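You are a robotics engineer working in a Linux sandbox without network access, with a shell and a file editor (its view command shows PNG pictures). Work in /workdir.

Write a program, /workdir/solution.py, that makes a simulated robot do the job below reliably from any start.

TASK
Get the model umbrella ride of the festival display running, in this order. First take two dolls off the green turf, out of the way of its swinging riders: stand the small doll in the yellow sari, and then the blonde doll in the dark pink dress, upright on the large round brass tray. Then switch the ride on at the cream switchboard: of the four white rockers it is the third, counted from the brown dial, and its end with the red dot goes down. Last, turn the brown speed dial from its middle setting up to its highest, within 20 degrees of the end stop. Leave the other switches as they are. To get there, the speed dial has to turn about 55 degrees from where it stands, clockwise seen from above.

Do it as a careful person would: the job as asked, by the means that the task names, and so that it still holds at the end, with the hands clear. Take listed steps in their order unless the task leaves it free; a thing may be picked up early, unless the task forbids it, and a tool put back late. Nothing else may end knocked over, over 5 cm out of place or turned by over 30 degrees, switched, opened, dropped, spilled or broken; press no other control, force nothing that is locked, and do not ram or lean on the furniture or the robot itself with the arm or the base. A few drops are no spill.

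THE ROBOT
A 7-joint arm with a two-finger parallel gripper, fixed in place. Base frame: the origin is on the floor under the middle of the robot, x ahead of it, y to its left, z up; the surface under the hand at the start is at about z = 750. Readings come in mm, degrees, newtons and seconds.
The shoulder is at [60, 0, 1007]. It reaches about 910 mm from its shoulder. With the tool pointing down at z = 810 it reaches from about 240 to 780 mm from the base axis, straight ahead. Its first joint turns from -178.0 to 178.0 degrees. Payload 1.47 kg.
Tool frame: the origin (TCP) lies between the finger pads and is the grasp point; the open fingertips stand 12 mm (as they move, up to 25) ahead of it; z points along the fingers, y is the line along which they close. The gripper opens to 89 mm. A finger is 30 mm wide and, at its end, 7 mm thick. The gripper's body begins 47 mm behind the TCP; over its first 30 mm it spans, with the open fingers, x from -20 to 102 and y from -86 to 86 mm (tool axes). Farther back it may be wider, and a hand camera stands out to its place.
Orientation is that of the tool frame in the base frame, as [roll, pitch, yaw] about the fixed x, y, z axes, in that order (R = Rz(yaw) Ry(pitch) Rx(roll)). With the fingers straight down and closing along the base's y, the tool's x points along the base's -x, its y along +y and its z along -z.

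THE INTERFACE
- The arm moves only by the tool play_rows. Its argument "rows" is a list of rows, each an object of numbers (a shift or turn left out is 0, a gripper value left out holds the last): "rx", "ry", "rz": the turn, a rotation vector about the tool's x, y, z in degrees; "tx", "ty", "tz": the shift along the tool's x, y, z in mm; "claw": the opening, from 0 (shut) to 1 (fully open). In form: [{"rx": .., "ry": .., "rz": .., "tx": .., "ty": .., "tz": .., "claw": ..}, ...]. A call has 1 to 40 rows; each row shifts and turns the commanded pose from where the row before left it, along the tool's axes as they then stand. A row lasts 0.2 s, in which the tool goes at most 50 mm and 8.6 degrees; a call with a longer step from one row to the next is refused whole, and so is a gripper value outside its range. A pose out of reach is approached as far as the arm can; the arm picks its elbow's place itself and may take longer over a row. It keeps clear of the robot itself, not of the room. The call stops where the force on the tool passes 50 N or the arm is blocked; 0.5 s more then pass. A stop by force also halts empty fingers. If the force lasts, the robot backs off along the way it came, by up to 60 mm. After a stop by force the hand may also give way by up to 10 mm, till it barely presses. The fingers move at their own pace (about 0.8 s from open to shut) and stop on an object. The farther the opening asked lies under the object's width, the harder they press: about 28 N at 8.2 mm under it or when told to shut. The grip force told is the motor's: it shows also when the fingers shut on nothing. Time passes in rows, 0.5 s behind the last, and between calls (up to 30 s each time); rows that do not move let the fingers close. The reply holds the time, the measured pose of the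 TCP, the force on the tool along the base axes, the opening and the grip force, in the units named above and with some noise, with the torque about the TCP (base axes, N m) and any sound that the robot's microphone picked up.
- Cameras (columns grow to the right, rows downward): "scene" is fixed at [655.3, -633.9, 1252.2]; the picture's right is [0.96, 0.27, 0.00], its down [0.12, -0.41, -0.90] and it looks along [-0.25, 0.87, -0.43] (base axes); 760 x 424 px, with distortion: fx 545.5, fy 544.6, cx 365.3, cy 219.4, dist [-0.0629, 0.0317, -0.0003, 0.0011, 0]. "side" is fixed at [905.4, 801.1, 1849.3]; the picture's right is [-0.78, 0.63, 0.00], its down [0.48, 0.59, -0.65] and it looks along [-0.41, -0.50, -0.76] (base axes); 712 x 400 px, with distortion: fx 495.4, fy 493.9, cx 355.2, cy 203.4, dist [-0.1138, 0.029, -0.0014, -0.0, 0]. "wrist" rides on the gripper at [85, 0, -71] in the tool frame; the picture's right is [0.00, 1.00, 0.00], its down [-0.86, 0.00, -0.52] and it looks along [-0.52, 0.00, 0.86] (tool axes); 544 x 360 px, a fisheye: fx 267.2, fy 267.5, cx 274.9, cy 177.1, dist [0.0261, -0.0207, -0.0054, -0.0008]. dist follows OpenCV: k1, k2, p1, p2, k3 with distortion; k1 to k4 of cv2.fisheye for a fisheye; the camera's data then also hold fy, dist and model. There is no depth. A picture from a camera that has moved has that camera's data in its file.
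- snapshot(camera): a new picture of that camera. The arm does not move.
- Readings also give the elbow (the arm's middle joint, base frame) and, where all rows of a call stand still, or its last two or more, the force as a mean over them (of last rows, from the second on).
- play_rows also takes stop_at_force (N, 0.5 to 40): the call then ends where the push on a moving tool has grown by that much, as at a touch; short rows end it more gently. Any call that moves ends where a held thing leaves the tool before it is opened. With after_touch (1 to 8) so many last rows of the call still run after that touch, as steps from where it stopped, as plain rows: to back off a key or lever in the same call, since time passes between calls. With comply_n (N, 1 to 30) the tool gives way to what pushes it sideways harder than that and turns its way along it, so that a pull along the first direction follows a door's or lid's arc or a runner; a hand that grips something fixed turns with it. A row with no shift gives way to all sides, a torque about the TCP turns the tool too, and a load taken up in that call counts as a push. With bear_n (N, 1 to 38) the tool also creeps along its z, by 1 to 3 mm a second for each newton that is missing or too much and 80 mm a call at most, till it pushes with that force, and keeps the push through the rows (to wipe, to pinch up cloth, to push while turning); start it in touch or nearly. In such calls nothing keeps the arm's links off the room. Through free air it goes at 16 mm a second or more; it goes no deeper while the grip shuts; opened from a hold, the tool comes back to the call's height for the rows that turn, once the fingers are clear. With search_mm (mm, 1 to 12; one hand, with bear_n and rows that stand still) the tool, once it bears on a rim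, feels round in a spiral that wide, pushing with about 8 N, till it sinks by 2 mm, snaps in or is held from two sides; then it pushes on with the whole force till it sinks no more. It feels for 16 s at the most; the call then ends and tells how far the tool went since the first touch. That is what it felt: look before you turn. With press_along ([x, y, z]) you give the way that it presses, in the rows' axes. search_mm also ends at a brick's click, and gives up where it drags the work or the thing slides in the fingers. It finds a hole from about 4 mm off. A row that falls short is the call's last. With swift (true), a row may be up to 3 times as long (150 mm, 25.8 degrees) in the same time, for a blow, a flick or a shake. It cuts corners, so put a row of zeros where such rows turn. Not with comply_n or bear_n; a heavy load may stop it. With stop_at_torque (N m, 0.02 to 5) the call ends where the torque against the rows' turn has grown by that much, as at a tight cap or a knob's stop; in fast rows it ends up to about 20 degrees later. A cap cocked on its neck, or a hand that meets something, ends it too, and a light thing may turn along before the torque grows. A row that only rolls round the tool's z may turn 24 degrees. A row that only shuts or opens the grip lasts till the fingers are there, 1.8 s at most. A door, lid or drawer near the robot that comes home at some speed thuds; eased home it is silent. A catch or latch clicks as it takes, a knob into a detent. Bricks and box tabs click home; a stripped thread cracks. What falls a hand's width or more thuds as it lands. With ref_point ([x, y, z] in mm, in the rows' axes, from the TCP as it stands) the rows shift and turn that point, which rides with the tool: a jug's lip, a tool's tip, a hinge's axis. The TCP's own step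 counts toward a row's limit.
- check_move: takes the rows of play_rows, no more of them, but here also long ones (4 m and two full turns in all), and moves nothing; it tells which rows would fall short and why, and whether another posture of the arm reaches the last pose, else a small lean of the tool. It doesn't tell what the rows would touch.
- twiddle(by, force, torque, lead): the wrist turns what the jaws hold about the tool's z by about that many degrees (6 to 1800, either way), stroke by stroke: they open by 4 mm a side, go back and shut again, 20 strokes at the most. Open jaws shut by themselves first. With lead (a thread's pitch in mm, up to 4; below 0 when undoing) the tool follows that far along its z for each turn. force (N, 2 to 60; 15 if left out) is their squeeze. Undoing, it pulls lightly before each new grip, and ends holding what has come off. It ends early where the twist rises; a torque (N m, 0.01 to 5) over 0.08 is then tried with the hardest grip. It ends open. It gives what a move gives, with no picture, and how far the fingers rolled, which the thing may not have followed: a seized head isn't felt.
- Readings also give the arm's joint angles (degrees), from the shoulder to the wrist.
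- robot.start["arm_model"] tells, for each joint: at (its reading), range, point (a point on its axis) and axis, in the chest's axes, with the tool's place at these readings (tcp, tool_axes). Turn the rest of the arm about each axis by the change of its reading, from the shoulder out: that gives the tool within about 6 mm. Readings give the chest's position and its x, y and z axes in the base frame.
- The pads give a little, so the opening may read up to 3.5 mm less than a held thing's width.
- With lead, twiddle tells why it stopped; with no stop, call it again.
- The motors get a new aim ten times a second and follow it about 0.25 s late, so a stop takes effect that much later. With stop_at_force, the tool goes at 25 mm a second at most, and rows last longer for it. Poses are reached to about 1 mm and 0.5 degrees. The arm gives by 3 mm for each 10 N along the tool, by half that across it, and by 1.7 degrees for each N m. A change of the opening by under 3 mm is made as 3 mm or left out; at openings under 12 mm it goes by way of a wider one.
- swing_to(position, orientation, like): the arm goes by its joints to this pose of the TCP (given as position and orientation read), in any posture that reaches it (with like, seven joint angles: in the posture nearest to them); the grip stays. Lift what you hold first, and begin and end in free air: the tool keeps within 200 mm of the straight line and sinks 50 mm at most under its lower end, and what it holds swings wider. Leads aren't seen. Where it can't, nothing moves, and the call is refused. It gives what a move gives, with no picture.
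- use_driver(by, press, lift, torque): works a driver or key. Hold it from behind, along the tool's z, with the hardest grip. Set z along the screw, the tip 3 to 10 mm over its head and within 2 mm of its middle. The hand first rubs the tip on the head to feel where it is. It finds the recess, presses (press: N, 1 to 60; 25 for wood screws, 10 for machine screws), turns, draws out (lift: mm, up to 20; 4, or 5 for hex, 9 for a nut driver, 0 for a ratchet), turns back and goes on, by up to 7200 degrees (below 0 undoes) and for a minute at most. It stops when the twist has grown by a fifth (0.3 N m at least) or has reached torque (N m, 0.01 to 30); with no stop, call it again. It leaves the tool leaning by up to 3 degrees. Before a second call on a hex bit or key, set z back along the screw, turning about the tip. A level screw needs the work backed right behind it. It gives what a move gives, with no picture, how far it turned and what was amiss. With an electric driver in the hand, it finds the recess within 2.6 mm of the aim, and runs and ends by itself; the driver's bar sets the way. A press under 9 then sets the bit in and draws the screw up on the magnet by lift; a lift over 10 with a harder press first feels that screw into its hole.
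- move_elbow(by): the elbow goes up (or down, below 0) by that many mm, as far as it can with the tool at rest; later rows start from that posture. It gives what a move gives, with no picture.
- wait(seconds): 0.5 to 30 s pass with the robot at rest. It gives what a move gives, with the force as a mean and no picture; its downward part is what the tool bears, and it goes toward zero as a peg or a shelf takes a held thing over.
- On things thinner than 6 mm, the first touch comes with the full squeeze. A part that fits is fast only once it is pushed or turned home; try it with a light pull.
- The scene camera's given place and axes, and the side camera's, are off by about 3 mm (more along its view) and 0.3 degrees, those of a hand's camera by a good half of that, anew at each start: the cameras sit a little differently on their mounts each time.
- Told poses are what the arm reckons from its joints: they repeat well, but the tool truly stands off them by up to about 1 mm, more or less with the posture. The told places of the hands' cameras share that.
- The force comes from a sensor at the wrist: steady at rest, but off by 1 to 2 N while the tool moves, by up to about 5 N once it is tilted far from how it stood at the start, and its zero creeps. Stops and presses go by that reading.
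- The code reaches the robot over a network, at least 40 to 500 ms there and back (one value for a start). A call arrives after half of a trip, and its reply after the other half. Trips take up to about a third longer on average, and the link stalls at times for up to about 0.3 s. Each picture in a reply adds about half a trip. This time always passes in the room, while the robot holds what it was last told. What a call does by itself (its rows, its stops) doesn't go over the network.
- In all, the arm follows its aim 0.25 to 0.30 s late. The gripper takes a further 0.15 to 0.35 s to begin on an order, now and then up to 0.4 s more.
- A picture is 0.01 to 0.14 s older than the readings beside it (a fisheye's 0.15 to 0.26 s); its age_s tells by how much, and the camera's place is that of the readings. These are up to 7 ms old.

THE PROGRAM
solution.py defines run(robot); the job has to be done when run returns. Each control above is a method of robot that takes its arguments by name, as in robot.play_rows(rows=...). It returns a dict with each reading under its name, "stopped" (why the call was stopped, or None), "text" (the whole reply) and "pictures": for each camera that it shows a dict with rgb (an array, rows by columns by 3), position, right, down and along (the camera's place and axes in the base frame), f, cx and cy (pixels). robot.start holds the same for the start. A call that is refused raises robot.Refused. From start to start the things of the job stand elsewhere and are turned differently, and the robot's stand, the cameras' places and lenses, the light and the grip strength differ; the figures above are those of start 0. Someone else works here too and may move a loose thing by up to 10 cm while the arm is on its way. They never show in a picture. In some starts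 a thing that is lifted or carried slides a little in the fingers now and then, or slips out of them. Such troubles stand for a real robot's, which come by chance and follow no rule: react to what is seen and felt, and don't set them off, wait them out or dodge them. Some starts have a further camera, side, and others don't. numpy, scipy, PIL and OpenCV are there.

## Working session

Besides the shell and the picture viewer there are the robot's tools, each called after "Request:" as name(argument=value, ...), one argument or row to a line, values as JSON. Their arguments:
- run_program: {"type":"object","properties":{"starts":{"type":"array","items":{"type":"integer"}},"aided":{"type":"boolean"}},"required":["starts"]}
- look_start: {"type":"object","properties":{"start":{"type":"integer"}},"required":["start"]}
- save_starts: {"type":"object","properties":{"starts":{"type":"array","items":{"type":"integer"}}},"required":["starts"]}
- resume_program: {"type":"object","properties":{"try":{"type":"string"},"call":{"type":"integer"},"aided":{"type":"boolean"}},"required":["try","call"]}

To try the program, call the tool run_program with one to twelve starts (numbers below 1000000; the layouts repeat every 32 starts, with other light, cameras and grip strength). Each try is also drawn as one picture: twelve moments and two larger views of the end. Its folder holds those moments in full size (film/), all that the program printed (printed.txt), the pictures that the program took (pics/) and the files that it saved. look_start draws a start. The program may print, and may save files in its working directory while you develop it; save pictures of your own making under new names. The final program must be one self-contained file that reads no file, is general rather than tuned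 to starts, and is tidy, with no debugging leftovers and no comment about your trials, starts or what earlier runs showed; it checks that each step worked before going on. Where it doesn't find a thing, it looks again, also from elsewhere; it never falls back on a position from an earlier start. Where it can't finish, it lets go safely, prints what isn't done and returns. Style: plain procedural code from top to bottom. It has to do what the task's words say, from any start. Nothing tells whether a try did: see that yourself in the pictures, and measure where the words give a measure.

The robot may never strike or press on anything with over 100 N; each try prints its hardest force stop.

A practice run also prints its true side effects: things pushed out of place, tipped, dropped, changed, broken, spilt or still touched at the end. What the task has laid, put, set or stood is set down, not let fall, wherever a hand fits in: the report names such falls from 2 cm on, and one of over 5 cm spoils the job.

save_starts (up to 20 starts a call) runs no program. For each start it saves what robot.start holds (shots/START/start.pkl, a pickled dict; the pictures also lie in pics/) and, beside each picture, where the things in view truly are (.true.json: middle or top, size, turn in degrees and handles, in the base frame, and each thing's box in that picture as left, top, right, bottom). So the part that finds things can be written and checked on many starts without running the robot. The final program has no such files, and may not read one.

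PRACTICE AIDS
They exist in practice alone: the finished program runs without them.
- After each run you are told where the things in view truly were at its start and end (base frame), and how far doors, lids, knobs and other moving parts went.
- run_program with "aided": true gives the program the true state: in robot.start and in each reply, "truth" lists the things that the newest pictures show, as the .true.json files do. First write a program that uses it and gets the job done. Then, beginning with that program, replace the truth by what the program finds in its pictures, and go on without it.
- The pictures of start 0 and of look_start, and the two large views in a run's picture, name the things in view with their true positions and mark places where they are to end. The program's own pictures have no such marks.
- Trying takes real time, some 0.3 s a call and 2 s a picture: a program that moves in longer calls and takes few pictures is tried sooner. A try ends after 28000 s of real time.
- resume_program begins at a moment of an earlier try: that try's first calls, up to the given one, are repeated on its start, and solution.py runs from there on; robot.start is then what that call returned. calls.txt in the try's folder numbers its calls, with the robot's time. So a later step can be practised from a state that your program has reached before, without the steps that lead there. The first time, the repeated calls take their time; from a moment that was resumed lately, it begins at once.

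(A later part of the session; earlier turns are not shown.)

View /workdir/dev/t.png

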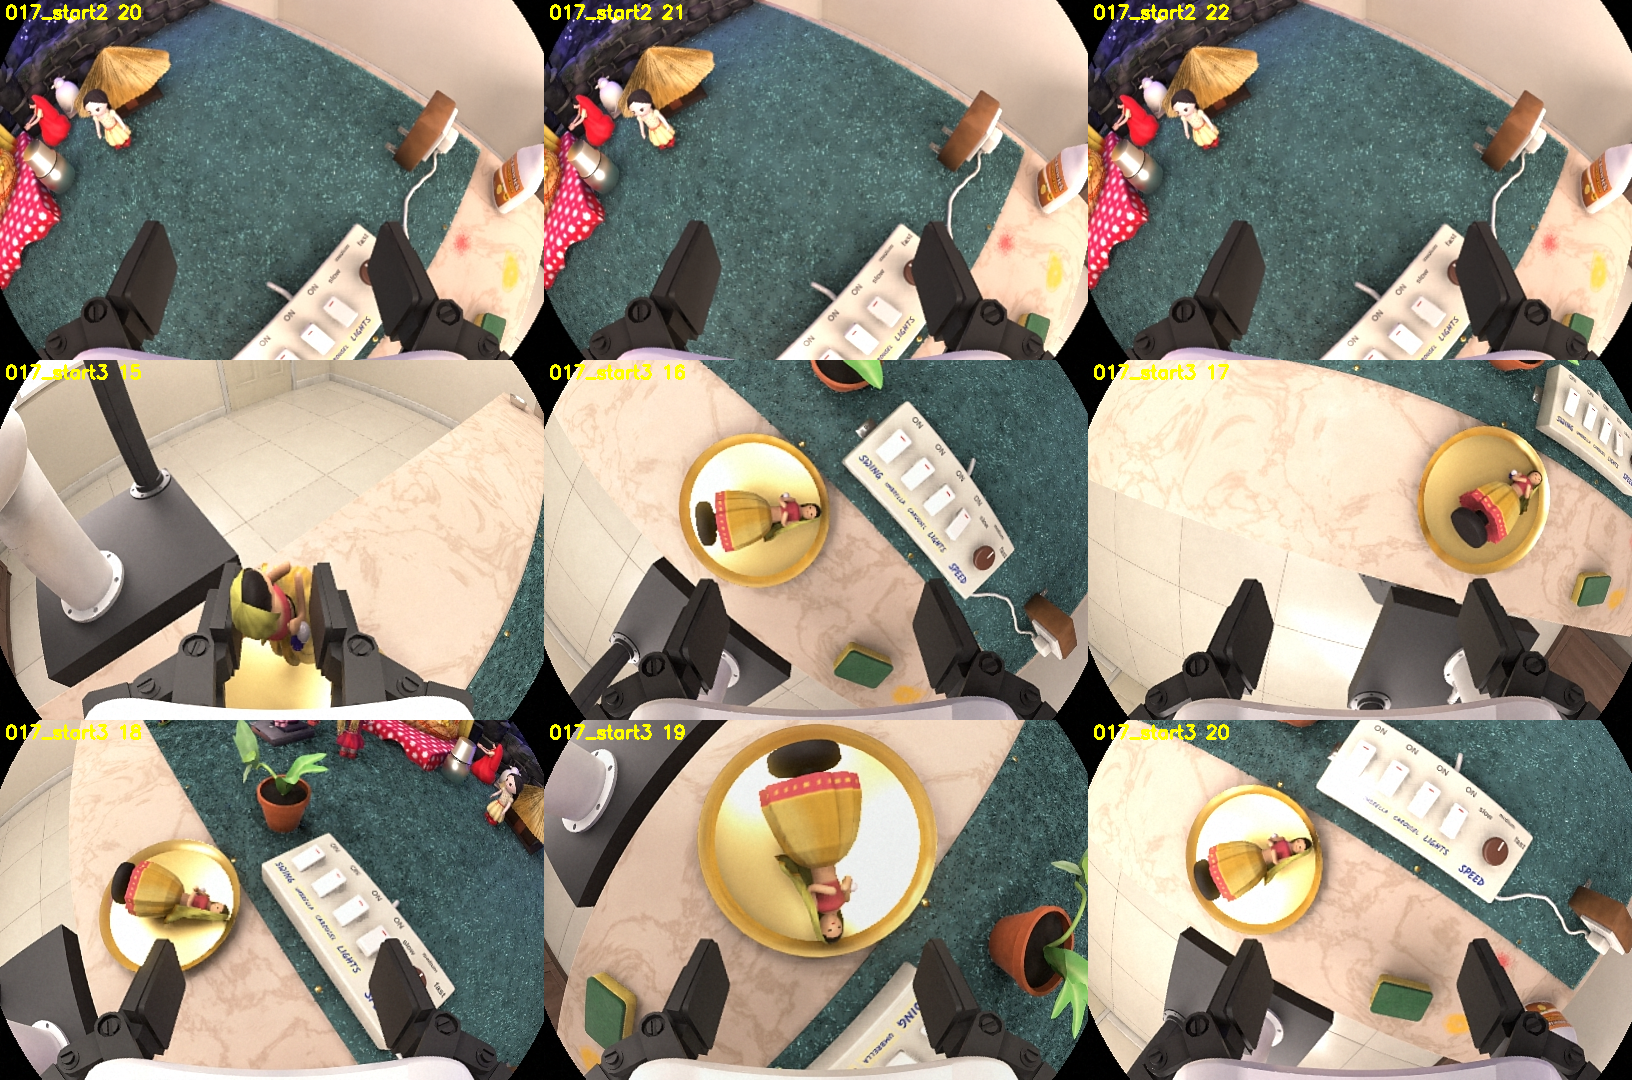

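```bash
cd /workdir; ls; ls dev dev/src runs; wc -l dev/src/*; cat dev/src/a_head.py dev/src/b_arm.py
```

```text
dev
pics
runs
shots
solution.py
start0
dev:
brief.sh
build.sh
carve.png
carve.py
crops.py
data.py
e1.py
e2.py
e3.py
e4.py
e5.py
e6.py
e7.py
e8.py
fake.py
fit.py
fit_blonde.png
fit_sari.png
g.png
kin.py
lg.sh
lib.py
lib2.py
m_scene_0.png
m_scene_12.png
m_scene_6.png
m_side_0.png
m_side_12.png
m_side_6.png
m_wrist_0.png
m_wrist_12.png
m_wrist_6.png
mont.py
s.png
show.py
spy.py
src
src_v1
t.png
t1.py
t2.py
t3.py
t4.py
t5.py
t6.py
t7.py
t8.py
t9.py
v1.py
v2.py
v_blonde.png
v_yellow.png

dev/src:
a_head.py
b_arm.py
c_see.py
d_plan.py
e_task.py

runs:
002_start0
003_start0
003_start13
004_start0
004_start5
005_start0
006_start0
007_start1
007_start11
008_start0
008_start5
009_start1
009_start2
009_start3
009_start4
009_start5
009_start6
010_start10
010_start12
010_start15
010_start17
010_start18
010_start8
010_start9
011_start5
012_start5
013_start5
014_start0
015_start1
015_start2
015_start3
015_start4
015_start6
015_start7
016_start2
016_start6
016_start7
016_start9
017_start2
017_start3
017_start6
017_start7
   76 dev/src/a_head.py
  194 dev/src/b_arm.py
  477 dev/src/c_see.py
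  247 dev/src/d_plan.py
  541 dev/src/e_task.py
 1535 total
"""Clear two dolls onto the brass tray, switch the umbrella ride on and turn it up.

Lengths are in mm and angles in degrees, in the robot's base frame. Everything is
found with the wrist camera, by comparing its pictures with simple coloured models.
"""
from types import SimpleNamespace

import cv2
import numpy as np
from scipy import ndimage
from scipy.spatial.transform import Rotation

UP = np.array([0.0, 0.0, 1.0])
FULL_OPENING = 89.0
TRAVEL_Z = 1180.0
REACH = 940.0
STAND_OFF = 80.0
CARRY_LIFT = 38.0
DIAL_TURN = 54.0

# Places high up to look from: azimuth, distance from the shoulder and tilt of the fingers.
SWEEPS = [
    [(a, 430.0, 38.0) for a in (-45, -15, 15, 45)] + [(a, 620.0, 55.0) for a in (50, 25, 0, -25)],
    [(a, 540.0, 45.0) for a in (-55, -35, -10, 12, 38)] + [(a, 360.0, 28.0) for a in (65, 30, 0, -30)]]

TABLE_Z = 750.0
TURF_Z = 756.0
TRAY_Z, TRAY_RIM_Z, TRAY_RADIUS = 754.0, 770.0, 115.0
BOARD_Z, MARK_Z, DIAL_TOP_Z, DIAL_RADIUS = 798.0, 810.0, 818.0, 19.0
RIDE_RADIUS, SWING_RADIUS = 97.0, 140.0

CELL = 10.0
GRID_X = np.arange(100.0, 1151.0, CELL)
GRID_Y = np.arange(-900.0, 1001.0, CELL)
GRID_Z = np.arange(760.0, 1251.0, CELL)

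# Mean and spread of (red - green) / sum, (green - blue) / sum and log(sum).
COLOURS = {
    "any": ((0.08, 0.05, 5.9), (0.13, 0.10, 0.6)),
    "turf": ((-0.088, -0.002, 5.6), (0.016, 0.012, 0.3)),
    "marble": ((0.042, 0.032, 6.45), (0.014, 0.008, 0.2)),
    "brass": ((0.06, 0.125, 6.35), (0.025, 0.022, 0.2)),
    "glare": ((0.0, 0.03, 6.63), (0.018, 0.04, 0.06)),
    "white": ((0.018, -0.008, 6.55), (0.02, 0.018, 0.15)),
    "gold": ((0.082, 0.17, 6.0), (0.031, 0.037, 0.33)),
    "lime": ((0.029, 0.179, 6.1), (0.018, 0.024, 0.33)),
    "black": ((0.05, 0.05, 5.2), (0.05, 0.055, 0.5)),
    "red": ((0.324, -0.05, 5.7), (0.12, 0.044, 0.32)),
    "hair": ((0.045, 0.097, 6.34), (0.026, 0.024, 0.25)),
    "skin": ((0.04, 0.015, 6.3), (0.045, 0.03, 0.32)),
}

PALE = ("gold", "lime", "hair", "skin")

# Things as coloured balls (x, y, z above the foot, radius). A doll faces along its -y.
SARI_BALLS = [
    (0, 0, 20, 22, "black"), (0, 0, 42, 35, "red"), (0, -1, 51, 38, "gold"),
    (5, 0, 76, 33, "gold"), (3, -6, 100, 22, "gold"), (3, 0, 125, 13, "red"),
    (-16, -3, 123, 10, "skin"), (7, -3, 154, 12, "black"), (8, 2, 152, 15, "lime"),
    (10, 6, 125, 14, "lime"), (19, 7, 100, 16, "lime")]
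BLONDE_BALLS = [
    (-8, 2, 145, 30, "hair"), (-11, -8, 142, 24, "skin"), (-33, -10, 166, 7, "red"),
    (23, 12, 135, 10, "hair"), (27, 12, 116, 10, "hair"), (28, 12, 97, 11, "hair"),
    (26, 11, 80, 9, "hair"), (-1, 21, 115, 10, "hair"), (-1, 21, 97, 7, "hair"),
    (-4, 0, 96, 18, "red"), (-2, -2, 74, 18, "red"), (-1, -1, 47, 29, "red"),
    (-10, 0, 10, 11, "red"), (10, 0, 10, 11, "red"),
    (-31, -15, 98, 8, "skin"), (-38, -30, 94, 7, "skin"), (-42, -44, 90, 7, "skin")]
HUB = np.array([0.0, 0.0, 75.0])
HEAD_RADII = np.array([32.0, 29.0, 30.0])
CROWN = np.array([-0.01, -0.05, 1.0])
CANOPY_BALLS = [(0, 0, 290, 45, "white")] + [
    (51 * np.cos(a), 51 * np.sin(a), 265, 28, "white") for a in np.arange(8) * np.pi / 4]


class Trouble(Exception):
    """A step could not be done or did not work."""
# ---------------------------------------------------------------- geometry

def heading(angle):
    """Level unit vector at this azimuth."""
    return np.array([np.cos(np.radians(angle)), np.sin(np.radians(angle)), 0.0])


def bearing(vector):
    return np.degrees(np.arctan2(vector[1], vector[0]))


def wrap(angle):
    return (angle + 180.0) % 360.0 - 180.0


def about(axis, angle):
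    return Rotation.from_rotvec(np.asarray(axis) * np.radians(angle)).as_matrix()


def aligning(source, target):
    """The least rotation that points one vector along another."""
    normal = np.cross(source, target)
    size = np.linalg.norm(normal) + 1e-12
    return Rotation.from_rotvec(normal / size * np.arctan2(size, source @ target)).as_matrix()


def tool_axes(azimuth, tilt):
    """Fingers leaning from straight down toward the azimuth, closing level, camera on top."""
    out, t = heading(azimuth), np.radians(tilt)
    z = out * np.sin(t) - UP * np.cos(t)
    x = out * np.cos(t) + UP * np.sin(t)
    return np.column_stack([x, np.cross(z, x), z])


def combinations(*ranges):
    """One array for each range; together they run through all combinations."""
    return np.array(np.meshgrid(*ranges), float).reshape(len(ranges), -1)


def interpolate(poses, step, turn):
    """Poses along the straight pieces between poses, at most step mm and turn degrees apart."""
    path = []
    for (p0, r0), (p1, r1) in zip(poses, poses[1:]):
        twist = Rotation.from_matrix(r0.T @ r1).as_rotvec()
        count = max(np.linalg.norm(p1 - p0) / step, np.degrees(np.linalg.norm(twist)) / turn)
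        count = max(int(np.ceil(count)), 1)
        shares = np.arange(1, count + 1) / count
        turns = Rotation.from_rotvec(np.outer(shares, twist)).as_matrix()
        path += [(p0 + s * (p1 - p0), r0 @ m) for s, m in zip(shares, turns)]
    return path


# ---------------------------------------------------------------- arm model

def fingertip(opening):
    """How far the fingertips stand ahead of the TCP."""
    return 25.0 - 13.0 * (opening / FULL_OPENING) ** 2


def forward(ctx, joints):
    """Joint points, joint axes, TCP and tool axes for an array of postures."""
    model = ctx.robot.start["arm_model"]
    angles = np.radians(joints - np.array(model["at"]))
    turn = np.broadcast_to(ctx.chest_axes, (len(joints), 3, 3))
    shift = np.broadcast_to(ctx.chest, (len(joints), 3))
    points, axes = [], []
    for k, (point, axis) in enumerate(zip(np.array(model["point"]), np.array(model["axis"]))):
        points.append(turn @ point + shift)
        axes.append(turn @ axis)
        turn = turn @ Rotation.from_rotvec(np.outer(angles[:, k], axis)).as_matrix()
        shift = points[-1] - turn @ point
    tcp = turn @ np.array(model["tcp"]) + shift
    return np.stack(points, 1), np.stack(axes, 1), tcp, turn @ np.array(model["tool_axes"]).T


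def inverse(ctx, joints, places, axes, rounds):
    """Postures near joints that reach the poses, and how far (mm) each falls short."""
    low, high = np.array(ctx.robot.start["arm_model"]["range"]).T
    lever = 200.0
    for k in range(rounds + 1):
        points, hinges, tcp, turn = forward(ctx, joints)
        twist = Rotation.from_matrix(axes @ turn.transpose(0, 2, 1)).as_rotvec()
        miss = np.hstack([places - tcp, lever * twist])
        if k == rounds:
            break
        jac = np.concatenate([np.cross(hinges, tcp[:, None] - points), lever * hinges], 2)
        gram = jac.transpose(0, 2, 1) @ jac + 100.0 * np.eye(6)
        change = np.degrees(jac @ np.linalg.solve(gram, miss[..., None]))[..., 0]
        change /= np.maximum(np.abs(change).max(1, keepdims=True) / 15.0, 1.0)
        joints = np.clip(joints + change, low + 4, high - 4)
    return joints, np.linalg.norm(miss, axis=1)


def easy_postures(ctx, places, axes):
    """Elbow-up postures for the poses, and how far each falls short."""
    wrists = places - 250.0 * axes[:, :, 2] - ctx.shoulder
    seeds = np.tile([0.0, 0.0, 0.0, 100.0, 0.0, 60.0, 0.0], (len(places), 1))
    seeds[:, 0] = bearing(wrists.T)
    seeds[:, 6] = wrap(seeds[:, 0] - bearing(axes[:, :, 1].T) - 90.0)
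    return inverse(ctx, seeds, places, axes, 30)


def trace(ctx, places, axes):
    """Follow paths from the present posture: the postures on the way and the worst shortfall."""
    postures, short = [np.tile(ctx.joints, (len(places), 1))], np.zeros(len(places))
    for k in range(1, places.shape[1]):
        joints, miss = inverse(ctx, postures[-1], places[:, k], axes[:, k], 4)
        postures.append(joints)
        short = np.maximum(short, miss)
    return np.stack(postures, 1), short


# ---------------------------------------------------------------- moving

def note(ctx, reply):
    """Keep the readings of a reply."""
    ctx.place = np.array(reply["position"], float)
    ctx.axes = Rotation.from_euler("xyz", reply["orientation"], degrees=True).as_matrix()
    ctx.joints = np.array(reply["joint angles"], float)
    ctx.opening = reply["gripper_width"]
    ctx.squeeze = reply["grasp_force"]
    ctx.force = np.array(reply["wrist_force"], float)
    ctx.reply = reply
    return reply


def rows_through(start, path):
    rows = []
    for (p0, r0), (p1, r1) in zip([start] + path, path):
        twist = Rotation.from_matrix(r0.T @ r1).as_rotvec(degrees=True)
        values = np.concatenate([r0.T @ (p1 - p0), twist])
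        rows.append(dict(zip(("tx", "ty", "tz", "rx", "ry", "rz"), values.round(3).tolist())))
    return rows


def can_move(ctx, poses):
    """Whether the robot itself says that it can go through the poses from here."""
    start = (ctx.place, ctx.axes)
    rows = rows_through(start, interpolate([start] + poses, 150.0, 25.0))
    reply = ctx.robot.check_move(rows=rows[:40])
    return "row" not in str(reply.get("would fall short", ""))


def move(ctx, poses, step=40.0, turn=7.0, **options):
    """Go straight through the poses; returns why the robot stopped early, or None."""
    start = (ctx.place, ctx.axes)
    rows = rows_through(start, interpolate([start] + poses, step, turn))
    for k in range(0, len(rows), 40):
        if note(ctx, ctx.robot.play_rows(rows=rows[k:k + 40], **options))["stopped"]:
            return ctx.reply["stopped"]
    return None


def go(ctx, poses, step=40.0, turn=7.0):
    """A move through free air that has to arrive."""
    stopped = move(ctx, poses, step, turn)
    if stopped or np.linalg.norm(ctx.place - poses[-1][0]) > 8.0:
        raise Trouble(f"the arm did not get to {poses[-1][0].round()} ({stopped})")


def swing(ctx, place, axes):
    """Go by the joints, or else straight, to a pose high above the table."""
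    posture = easy_postures(ctx, place[None], axes[None])[0][0]
    angles = Rotation.from_matrix(axes).as_euler("xyz", degrees=True)
    try:
        note(ctx, ctx.robot.swing_to(position=place.tolist(), orientation=angles.tolist(),
                                     like=posture.tolist()))
    except ctx.robot.Refused:
        move(ctx, [(place, axes)])
    if ctx.reply["stopped"]:
        raise Trouble(f"stopped on the way to {place.round()} ({ctx.reply['stopped']})")


def grip(ctx, opening):
    claw = float(np.clip(opening / FULL_OPENING, 0.0, 1.0))
    note(ctx, ctx.robot.play_rows(rows=[{"claw": claw}, {}]))


def rest(ctx, seconds=0.5):
    return note(ctx, ctx.robot.wait(seconds=seconds))


def connect(robot):
    ctx = SimpleNamespace(robot=robot, gains=np.ones(3), held=None, room=None, middle_setting=None)
    ctx.chest = np.array(robot.start["chest position"], float)
    ctx.chest_axes = np.array(robot.start["chest axes"], float).T
    ctx.shoulder = ctx.chest + ctx.chest_axes @ robot.start["arm_model"]["point"][1]
    note(ctx, robot.start)
    lens = robot.start["pictures"]["wrist"]
    ctx.camera = (np.array(lens["position"]) - ctx.place) @ ctx.axes
    ctx.camera_axes = ctx.axes.T @ np.array([lens["right"], lens["down"], lens["along"]]).T
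    return ctx
```

```bash
cd /workdir; cat dev/src/c_see.py
```

```text
# ---------------------------------------------------------------- pictures

def lens_radius(picture, angle):
    k, square = picture["dist"], angle * angle
    return angle * (1 + square * (k[0] + square * (k[1] + square * (k[2] + square * k[3]))))


def project(view, points):
    """Picture columns and rows of points."""
    x, y, z = np.moveaxis((points - view.eye).astype(np.float32) @ view.frame, -1, 0)
    across = np.hypot(x, y) + 1e-6
    scale = lens_radius(view.lens, np.minimum(np.arctan2(across, z), 1.5)) / across
    return (view.lens["cx"] + view.lens["f"] * scale * x,
            view.lens["cy"] + view.lens["fy"] * scale * y)


def pixel_index(view, points):
    """Flat index of the pixel that shows each point; a border pixel if none does."""
    u, v = project(view, points)
    height, width = view.valid.shape
    return np.clip(v + 0.5, 0, height - 1).astype(int) * width \
        + np.clip(u + 0.5, 0, width - 1).astype(int)


def sample(view, image, points):
    """The image's values at a 2-D array of points, and whether the view shows them."""
    u, v = project(view, points)
    values = cv2.remap(image, u.astype(np.float32), v.astype(np.float32), cv2.INTER_LINEAR)
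    return values, view.valid.ravel()[pixel_index(view, points)]


def make_view(ctx, picture):
    """A wrist picture with its rays and a mask that leaves out the hand and the lens's rim."""
    frame = np.array([picture["right"], picture["down"], picture["along"]], np.float32).T
    view = SimpleNamespace(lens=picture, eye=np.array(picture["position"], float), frame=frame)
    rows, columns = np.indices(picture["rgb"].shape[:2], np.float32)
    x, y = (columns - picture["cx"]) / picture["f"], (rows - picture["cy"]) / picture["fy"]
    radius, angles = np.hypot(x, y) + 1e-6, np.linspace(0.0, 1.4, 100)
    angle = np.interp(radius, lens_radius(picture, angles), angles).astype(np.float32)
    view.rays = np.dstack([x / radius * np.sin(angle), y / radius * np.sin(angle),
                           np.cos(angle)]) @ frame.T
    valid = np.zeros(radius.shape, np.uint8)
    valid[1:-22, 1:-1] = radius[1:-22, 1:-1] < 1.04
    half, tip = ctx.opening / 2, fingertip(ctx.opening)
    finger = [(half - 2, tip), (half + 9, tip), (half - 2, tip - 45), (half + 20, tip - 45)]
    link = [(half, tip - 43), (half + 22, tip - 43), (0, -62), (0.6 * half + 62, -66)]
    for side in (-1, 1):
        for outline in (finger, link):
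            corners = np.array([(x, side * y, z) for x in (-16, 16) for y, z in outline])
            pixels = np.column_stack(project(view, ctx.place + corners @ ctx.axes.T))
            cv2.fillConvexPoly(valid, cv2.convexHull(pixels.round().astype(np.int32)), 0)
    view.valid = valid > 0
    view.colour = colour_features(picture["rgb"], ctx.gains)
    return view


def colour_features(rgb, gains):
    smooth = cv2.GaussianBlur(rgb.astype(np.float32), (0, 0), 0.8)
    r, g, b = np.moveaxis(np.minimum(smooth * np.float32(gains), 255.0), -1, 0)
    total = r + g + b + 30.0
    return np.dstack([(r - g) / total, (g - b) / total, np.log(total)])


def balance_white(ctx, views):
    """Take the camera's colour cast out, going by the turf."""
    pixels = np.vstack([cv2.blur(view.lens["rgb"], (5, 5))[view.valid] for view in views])
    r, g, b = pixels.T.astype(float)
    turf = (g > 1.15 * r) & (b > 1.1 * r) & (b < 1.25 * g) & (g > 25)
    if turf.sum() > 5000:
        median = np.median(pixels[turf], 0)
        gains = np.array([0.72, 1.0, 1.02]) / median
        ctx.gains = gains / gains.min()
        for view in views:
            view.colour = colour_features(view.lens["rgb"], ctx.gains)


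def likeness(colour, name):
    """Density of these colours under the named colour's (heavy-tailed) distribution."""
    mean, spread = np.float32(COLOURS[name])
    return (1 + (((colour - mean) / spread) ** 2).sum(-1) / 8) ** -5.5 / spread.prod()


def level_points(xs, ys, z):
    return np.dstack([*np.meshgrid(xs, ys, indexing="ij"), np.full((len(xs), len(ys)), z)])


def top_view(views, images, points):
    """Mean of the views' images on a level grid of points, and how many views show each."""
    total, count = 0.0, 0.0
    for view, image in zip(views, images):
        values, shown = sample(view, image.astype(np.float32), points)
        total, count = total + values * shown, count + shown
    return total / np.maximum(count, 1), count


def ring_mean(values, count, inner, outer):
    """Mean of the values seen in a ring (radii in cells) round each cell, and the share seen."""
    span = np.arange(-int(outer), int(outer) + 1)
    radius = np.hypot(span, span[:, None])
    ring = ((radius >= inner) & (radius <= outer)).astype(float)
    seen = np.minimum(count, 1.0)
    total, share = (cv2.filter2D(image, -1, ring / ring.sum(), borderType=cv2.BORDER_CONSTANT)
                    for image in (values * seen, seen))
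    return total / np.maximum(share, 0.05), share


def peak(points, score):
    best = np.unravel_index(np.argmax(score), score.shape)
    return points[best], score[best]


# ---------------------------------------------------------------- turf and tray

def cell_of(points):
    return (np.clip((points[..., 0] - GRID_X[0]) / CELL + 0.5, 0, len(GRID_X) - 1).astype(int),
            np.clip((points[..., 1] - GRID_Y[0]) / CELL + 0.5, 0, len(GRID_Y) - 1).astype(int))


def in_reach(ctx, points):
    return np.linalg.norm(points[..., :2] - ctx.shoulder[:2], axis=-1) < REACH


def map_turf(views):
    """The grid cells that the turf covers."""
    green = [likeness(v.colour, "turf") > 3 * likeness(v.colour, "any") for v in views]
    share, _ = top_view(views, green, level_points(GRID_X, GRID_Y, TURF_Z))
    labels, _ = ndimage.label(ndimage.binary_opening(share > 0.5, np.ones((2, 2))))
    patches = ((labels > 0) & (np.bincount(labels.ravel())[labels] >= 25)).astype(np.uint8)
    if not patches.any():
        raise Trouble("the turf is not to be seen")
    return cv2.fillConvexPoly(patches, cv2.convexHull(cv2.findNonZero(patches)), 1) > 0


def find_tray(views):
    """Middle of the tray: a yellow rim of the right size with nothing yellow round it."""
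    step = 3.0
    points = level_points(np.arange(50.0, 900.0, step), np.arange(-800.0, 900.0, step), TRAY_RIM_Z)
    yellow = [np.clip((view.colour[..., 1] - 0.05) / 0.06, 0, 1) for view in views]
    share, count = top_view(views, yellow, points)
    inside, seen = ring_mean(share, count, (TRAY_RADIUS - 14) / step, TRAY_RADIUS / step)
    outside, _ = ring_mean(share, count, (TRAY_RADIUS + 2) / step, (TRAY_RADIUS + 16) / step)
    middle, contrast = peak(points, (inside - outside) * np.minimum(seen / 0.4, 1))
    return np.array([*middle[:2], TRAY_Z]) if contrast > 0.4 else None


def over_tray(ctx, points, margin=0.0):
    return np.linalg.norm(points[..., :2] - ctx.tray[:2], axis=-1) < TRAY_RADIUS + margin


def ground_height(ctx, points):
    return np.where(over_tray(ctx, points), TRAY_Z,
                    np.where(ctx.turf[cell_of(points)], TURF_Z, TABLE_Z))


def ground_hits(view):
    """Where each pixel's ray meets the table."""
    length = (TURF_Z - view.eye[2]) / np.minimum(view.rays[..., 2], -0.01)
    return view.eye + view.rays * length[..., None]


def ground_likeness(ctx, view):
    """Density of each pixel's colour if it shows the bare turf, table or tray."""
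    hits = ground_hits(view)
    inland = ndimage.binary_erosion(ctx.turf, iterations=2, border_value=1)[cell_of(hits)]
    bare = np.maximum(likeness(view.colour, "marble"), likeness(view.colour, "glare"))
    bare = likeness(view.colour, "turf") + bare * ~inland
    return bare + likeness(view.colour, "brass") * over_tray(ctx, hits, 15.0)


# ---------------------------------------------------------------- ball models

def make_skin(balls, spacing):
    """Points spread over the outside of a heap of balls."""
    centres, radii = np.array([b[:3] for b in balls], float), np.array([b[3] for b in balls], float)
    parts = []
    for k, (centre, radius) in enumerate(zip(centres, radii)):
        count = max(int(4 * np.pi * (radius / spacing) ** 2), 8)
        z, turn = (2 * np.arange(count) + 1) / count - 1, np.arange(count) * 2.39996
        normals = np.column_stack([np.sqrt(1 - z * z) * np.cos(turn),
                                   np.sqrt(1 - z * z) * np.sin(turn), z])
        parts.append(np.column_stack([centre + radius * normals, normals,
                                      np.full((count, 2), [4 * np.pi * radius ** 2 / count, k])]))
    rows = np.vstack(parts).astype(np.float32)
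    tangents = ((centres - rows[:, None, :3]) ** 2).sum(-1) - radii ** 2
    outside = tangents.min(1) > -0.1
    rows, names = rows[outside], sorted({b[4] for b in balls})
    return SimpleNamespace(
        points=rows[:, :3], normals=rows[:, 3:6], areas=rows[:, 6], names=names,
        colours=np.array([names.index(balls[int(k)][4]) for k in rows[:, 7]]),
        to_centres=(centres - rows[:, None, :3]).transpose(0, 2, 1).astype(np.float32),
        tangents=np.sqrt(np.maximum(tangents[outside], 0.0)).astype(np.float32))


def colour_odds(ctx, view, names):
    """For each named colour and pixel: log odds that it shows that colour, not the scene."""
    other = likeness(view.colour, "any")
    ground = ground_likeness(ctx, view)
    sunlit = np.minimum(likeness(view.colour, "glare") + likeness(view.colour, "brass"), ground)
    odds = [np.log((0.8 * likeness(view.colour, name) + 0.2 * other + 0.5 * sunlit * (name in PALE))
                   / (0.4 * other + 0.6 * ground)) for name in names]
    return (np.clip(odds, -2.5, 2.5) * view.valid).reshape(len(names), -1).astype(np.float32)


def match(evidence, skin, places, turns):
    """For each pose of a skin: the odds summed over the pixels it covers, and their number."""
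    total, pixels = np.zeros(len(places)), np.zeros(len(places))
    for first in range(0, len(places), 1000):
        part = slice(first, first + 1000)
        points = np.einsum("pij,mj->mpi", turns[part], skin.points, optimize=True) + places[part]
        for view, odds in evidence:
            eyes = np.einsum("pji,pj->pi", turns[part], view.eye - places[part])
            sight = eyes.astype(np.float32) - skin.points[:, None]
            distance = np.linalg.norm(sight, axis=-1)
            sight /= distance[..., None]
            hidden = (sight @ skin.to_centres > skin.tangents[:, None]).any(-1)
            index = pixel_index(view, points)
            size = (sight @ skin.normals[..., None])[..., 0] * skin.areas[:, None] \
                * (view.lens["f"] / distance) ** 2 * (view.valid.ravel()[index] & ~hidden)
            total[part] += (size * odds[skin.colours[:, None], index]).sum(0)
            pixels[part] += size.sum(0)
    return total, pixels


def fitness(total, pixels):
    """Mean odds over a model's pixels, marked down where these are few."""
    return total / (pixels + 300.0)


def resting(ctx, skin, middles, turns):
    """Foot points of models with their hub over these middles, raised as these are over the turf."""
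    places = middles - turns @ HUB
    places[:, 2] = ground_height(ctx, middles) + np.maximum(middles[:, 2] - TURF_Z, 0.0)
    tipped = turns[:, 2, 2] < 0.999
    places[tipped, 2] -= (turns[tipped, 2] @ skin.points.T).min(1)
    return places


def climb(ctx, evidence, skin, middles, turns, free, steps):
    """Improve poses by shifting and turning them (upright only, unless free) in finer steps."""
    moves = np.eye(6) if free else np.eye(6)[[0, 1, 5]]
    moves = np.vstack([np.zeros(6), moves, -moves])
    for step in steps:
        spun = Rotation.from_rotvec(moves[:, 3:] * 2.0 * step, degrees=True).as_matrix()
        for _ in range(8):
            new_middles = (middles[:, None] + step * moves[:, :3]).reshape(-1, 3)
            new_turns = (turns[:, None] @ spun).reshape(-1, 3, 3)
            total, pixels = match(evidence, skin, resting(ctx, skin, new_middles, new_turns),
                                  new_turns)
            choice = total.reshape(len(middles), -1).argmax(1)
            best = choice + len(moves) * np.arange(len(middles))
            middles, turns = new_middles[best], new_turns[best]
            if not choice.any():
                break
    return middles, turns, total[best], pixels[best]


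def leaders(middles, scores, count, apart):
    """Indices of the best poses, no more than three of them at one spot."""
    chosen = []
    for k in np.argsort(-scores)[:2000]:
        if (np.linalg.norm(middles[chosen] - middles[k], axis=-1) < apart).sum() < 3:
            chosen.append(k)
        if len(chosen) == count:
            break
    return chosen


def standing_turns():
    return np.array([about(UP, a) for a in range(0, 360, 60)])


def lying_turns():
    return np.array([about(UP, a) @ about([0, 1, 0], 95.0) @ about(UP, b)
                     for a in range(0, 360, 24) for b in range(0, 360, 90)])


def likely_spots(evidence, spots, heights, count):
    """The spots above which the views show most of the wanted colours."""
    probes = spots[:, None] + np.array(heights, float)[:, None] * UP
    index = [pixel_index(view, probes) for view, _ in evidence]
    total = sum(odds.max(0)[i].sum(1) for (_, odds), i in zip(evidence, index))
    shown = sum(view.valid.ravel()[i].sum(1) for (view, _), i in zip(evidence, index))
    return spots[np.argsort(-total / (shown + len(heights) / 2))[:count]]


def locate(ctx, views, balls, spots, kinds):
    """The pose in which a model best explains the views, starting from these spots and turns."""
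    rough, fine = make_skin(balls, 14.0), make_skin(balls, 5.0)
    evidence = [(view, colour_odds(ctx, view, rough.names)) for view in views]
    lying = kinds[0][2, 2] < 0.999
    spots = likely_spots(evidence, spots, [15, 35] if lying else [ball[2] for ball in balls],
                         max(6000 // len(kinds), 250))
    middles, turns = np.repeat(spots, len(kinds), 0), np.tile(kinds, (len(spots), 1, 1))
    scores = fitness(*match(evidence, rough, resting(ctx, rough, middles, turns), turns))
    best = leaders(middles, scores, 15, 40.0)
    middles, turns, total, pixels = climb(ctx, evidence, rough, middles[best], turns[best],
                                          lying, (8.0, 4.0))
    spot = middles[np.argmax(fitness(total, pixels))]
    near = np.flatnonzero(np.linalg.norm(middles - spot, axis=1) < 40.0)
    turns = (turns[near[np.argsort(-total[near])[:2]], None]
             @ np.array([about(UP, a) for a in (0, 90, 180, 270)])).reshape(-1, 3, 3)
    middles = np.tile(spot, (len(turns), 1))
    for steps in ((6.0, 3.0), (1.5, 0.7)):
        middles, turns, total, pixels = climb(ctx, evidence, fine, middles, turns, lying, steps)
        best = [np.argmax(total)]
        middles, turns, total, pixels = middles[best], turns[best], total[best], pixels[best]
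    return SimpleNamespace(place=resting(ctx, fine, middles, turns)[0], turn=turns[0],
                           total=total[0], fitness=fitness(total, pixels)[0])


def spots_near(ctx, middle, radius):
    """Ground points within reach round a middle."""
    points = level_points(np.arange(150.0, 1050.0, 14.0), np.arange(-850.0, 950.0, 14.0), TURF_Z)
    close = np.linalg.norm(points[..., :2] - middle[:2], axis=-1) < radius
    return points[close & in_reach(ctx, points)]


# ---------------------------------------------------------------- the blonde doll's head

def head_outline(view, centres, shape, scale):
    """Points round the outline of a head at each centre, drawn larger or smaller by scale."""
    way = np.linalg.solve(shape, (view.eye - centres).T).T
    distance = np.linalg.norm(way, axis=1, keepdims=True)
    way /= distance
    side = np.cross(way, np.linalg.solve(shape, view.frame[:, 0]))
    side /= np.linalg.norm(side, axis=1, keepdims=True)
    angles = np.radians(np.arange(0.0, 360.0, 5.0))[:, None, None]
    rim = np.cos(angles) * side + np.sin(angles) * np.cross(way, side)
    return centres + (way / distance + scale * np.sqrt(1 - distance ** -2) * rim) @ shape.T


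def find_head(view, centre, shape, axes):
    """The head's centre, near this one: where its outline lies on edges of the picture."""
    rgb = cv2.GaussianBlur(view.lens["rgb"].astype(np.float32), (0, 0), 0.8)
    for count, step in ((15, 1.5), (5, 0.4)):
        span = step * np.arange(-count, count + 1)
        shifts = np.stack(np.meshgrid(span, step * np.arange(-3, 4), span), -1).reshape(-1, 3)
        centres = centre + shifts @ axes.T
        inside, outside = (sample(view, rgb, head_outline(view, centres, shape, scale))[0]
                           for scale in (0.97, 1.03))
        edge = np.linalg.norm(inside - outside, axis=-1)
        centre = centres[np.argmax((edge / (edge + 40.0)).mean(0))]
    return centre


def find_crown(view, centre, shape):
    """The point of the head from which the strands of hair run out, or None."""
    x, y = np.meshgrid(*[np.radians(np.arange(-70.0, 70.1, 0.5))] * 2)
    angle = np.hypot(x, y) + 1e-9
    scalp = centre + np.dstack([x * np.sin(angle) / angle, y * np.sin(angle) / angle,
                                np.cos(angle)]) @ shape.T
    sight = view.eye - scalp
    facing = (sight * (scalp - centre)).sum(-1) > 7.5 * np.linalg.norm(sight, axis=-1)
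    grey, _ = sample(view, view.lens["rgb"].astype(np.float32).mean(-1), scalp)
    down, right = np.gradient(cv2.GaussianBlur(grey, (0, 0), 1.2))
    grain = (right + 1j * down) ** 2 / (right ** 2 + down ** 2 + 0.3) * facing
    span = np.arange(-50, 51)
    spoke = span + 1j * span[:, None]
    length = np.abs(spoke) + 1e-6
    star = -(spoke / length) ** 2 * ((length > 4) & (length < 50)) / (length + 8)
    score = cv2.filter2D(grain.real, -1, star.real) + cv2.filter2D(grain.imag, -1, star.imag)
    crown, score = peak(scalp, score * facing / np.abs(star).sum())
    return crown if score > 0.18 else None


# ---------------------------------------------------------------- switchboard

def brownness(view):
    return (view.colour[..., 0] > 0.075) & (view.colour[..., 2] < 6.25)


def paleness(view):
    return (np.abs(view.colour[..., :2] - 0.015).max(-1) < 0.05) & (view.colour[..., 2] > 6.1)


def find_dial(ctx, views, xs, ys):
    """Middle of the dial's top: a brown disc on a pale face, somewhere on this grid."""
    step = xs[1] - xs[0]
    points = level_points(xs, ys, DIAL_TOP_Z - 6.0)
    brown, count = top_view(views, [brownness(view) for view in views], points)
    pale, _ = top_view(views, [paleness(view) for view in views], points)
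    disc, seen = ring_mean(brown, count, 0.0, DIAL_RADIUS / step)
    ring, around = ring_mean(pale, count, (DIAL_RADIUS + 2) / step, (DIAL_RADIUS + 15) / step)
    middle, score = peak(points, disc * ring * (seen > 0.95) * (around > 0.5)
                         * ctx.turf[cell_of(points)])
    return np.array([*middle[:2], DIAL_TOP_Z]) if score > 0.35 else None


def board_points(dial, direction, along, across, z):
    """Points at these distances from the dial, along the row of rockers and to its left."""
    return np.array([*dial[:2], z]) + along[:, None, None] * heading(direction) \
        + across[None, :, None] * heading(direction + 90.0)


def find_row(views, dial):
    """Azimuth from the dial in which the pale board runs on."""
    pale = [paleness(view) for view in views]
    across = np.array([-80.0, -70.0, -40.0, -20.0, 20.0, 40.0, 70.0, 80.0])
    directions = np.arange(-180.0, 180.0, 2.0)
    points = np.vstack([board_points(dial, d, np.arange(40.0, 231.0, 10.0), across, BOARD_Z)
                        for d in directions])
    share = top_view(views, pale, points)[0].reshape(len(directions), -1, len(across)).mean(1)
    return directions[np.argmax(share @ np.where(np.abs(across) < 50.0, 1.0, -0.5))]


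def find_marks(view, dial, direction):
    """The four rockers' red marks, counted from the dial, or None."""
    points = board_points(dial, direction, np.arange(30.0, 250.0, 0.5),
                          np.arange(-35.0, 35.0, 0.5), MARK_Z)
    rgb, shown = sample(view, view.lens["rgb"].astype(np.float32), points)
    red = cv2.GaussianBlur(rgb @ np.float32([1.0, -1.6, 0.6]), (0, 0), sigmaX=2.0, sigmaY=4.0)
    around = np.max([np.roll(red, shift, axis) for axis, far in ((0, 18), (1, 10))
                     for shift in (-far, far)], 0)
    dash = (red - around) * ndimage.binary_erosion(shown, iterations=20)
    tops = np.argwhere(dash == ndimage.maximum_filter(dash, size=(50, 140)))
    tops = tops[np.argsort(-dash[tuple(tops.T)])[:4]]
    tops = tops[np.argsort(tops[:, 0])]
    marks = points[tuple(tops.T)]
    if len(marks) < 4 or dash[tuple(tops.T)].min() < 2.5:
        return None
    pitches, sides = np.diff(marks @ heading(direction)), marks @ heading(direction + 90.0)
    return marks if np.ptp(pitches) < 6.0 and np.ptp(sides) < 14.0 else None


def read_pointer(view, dial):
    """Azimuth of the white line on the dial's top, or None."""
    angles = np.arange(-180.0, 180.0, 1.0)
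    spokes = np.arange(4.0, 15.0)[:, None, None] * np.array([heading(a) for a in angles])
    light, shown = sample(view, view.colour[..., 2].copy(), dial + spokes)
    light = ndimage.gaussian_filter1d(light.mean(0), 4.0, mode="wrap")
    if not shown.all() or light.max() - np.median(light) < 0.15:
        return None
    return angles[np.argmax(light)]


# ---------------------------------------------------------------- obstacles

def covered(view, balls):
    """The pixels that look at any of the balls (x, y, z, radius)."""
    mask = np.zeros(view.valid.shape, bool)
    for *centre, radius in balls:
        way = centre - view.eye
        mask |= view.rays @ way > np.sqrt(max(way @ way - radius ** 2, 0.0))
    return mask


def map_heights(ctx, views, known):
    """Heights of what stands about, apart from the tray and the known balls.

    Space in front of bare turf or table is empty. What is left of it counts as an
    obstacle if it reaches down to the ground, or if it is green like a leaf.
    """
    voxels = np.stack(np.meshgrid(GRID_X, GRID_Y, GRID_Z, indexing="ij"), -1).astype(np.float32)
    near_turf = ndimage.distance_transform_edt(~ctx.turf, sampling=CELL) < 265.0
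    edge = ndimage.morphological_gradient(ctx.turf.astype(np.uint8), size=5) > 0
    left = np.flatnonzero(np.broadcast_to(near_turf[..., None], voxels.shape[:3]))
    filled, leafy = np.zeros((2, voxels[..., 0].size), int)
    for view in views:
        bare = ground_likeness(ctx, view) > 0.5 * likeness(view.colour, "any")
        bare |= ndimage.binary_closing(bare, np.ones((7, 7))) & edge[cell_of(ground_hits(view))]
        bare = ndimage.binary_opening(bare & view.valid, np.ones((5, 5)))
        bare = ndimage.binary_erosion(bare, iterations=2)
        other = ~bare & ndimage.binary_erosion(view.valid, iterations=5) \
            & ~covered(view, known + [0, 0, 0, 12]) & ~over_tray(ctx, ground_hits(view), 15.0)
        leaf = other & (view.colour[..., 0] < -0.03) & (view.colour[..., 1] > 0.06)
        index = pixel_index(view, voxels.reshape(-1, 3)[left])
        filled[left] += other.ravel()[index]
        leafy[left] += leaf.ravel()[index]
        left = left[~bare.ravel()[index]]
    unknown = np.zeros(len(filled), bool)
    unknown[left] = True
    unknown, filled, leafy = (a.reshape(voxels.shape[:3]) for a in (unknown, filled, leafy))
    standing = np.logical_and.accumulate(unknown, axis=2) & (filled >= 2)
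    leaves = unknown & (leafy >= 2) & (2 * leafy >= filled)
    return ndimage.grey_opening(np.where(standing | leaves, GRID_Z, 0.0).max(2), size=(2, 2))
```

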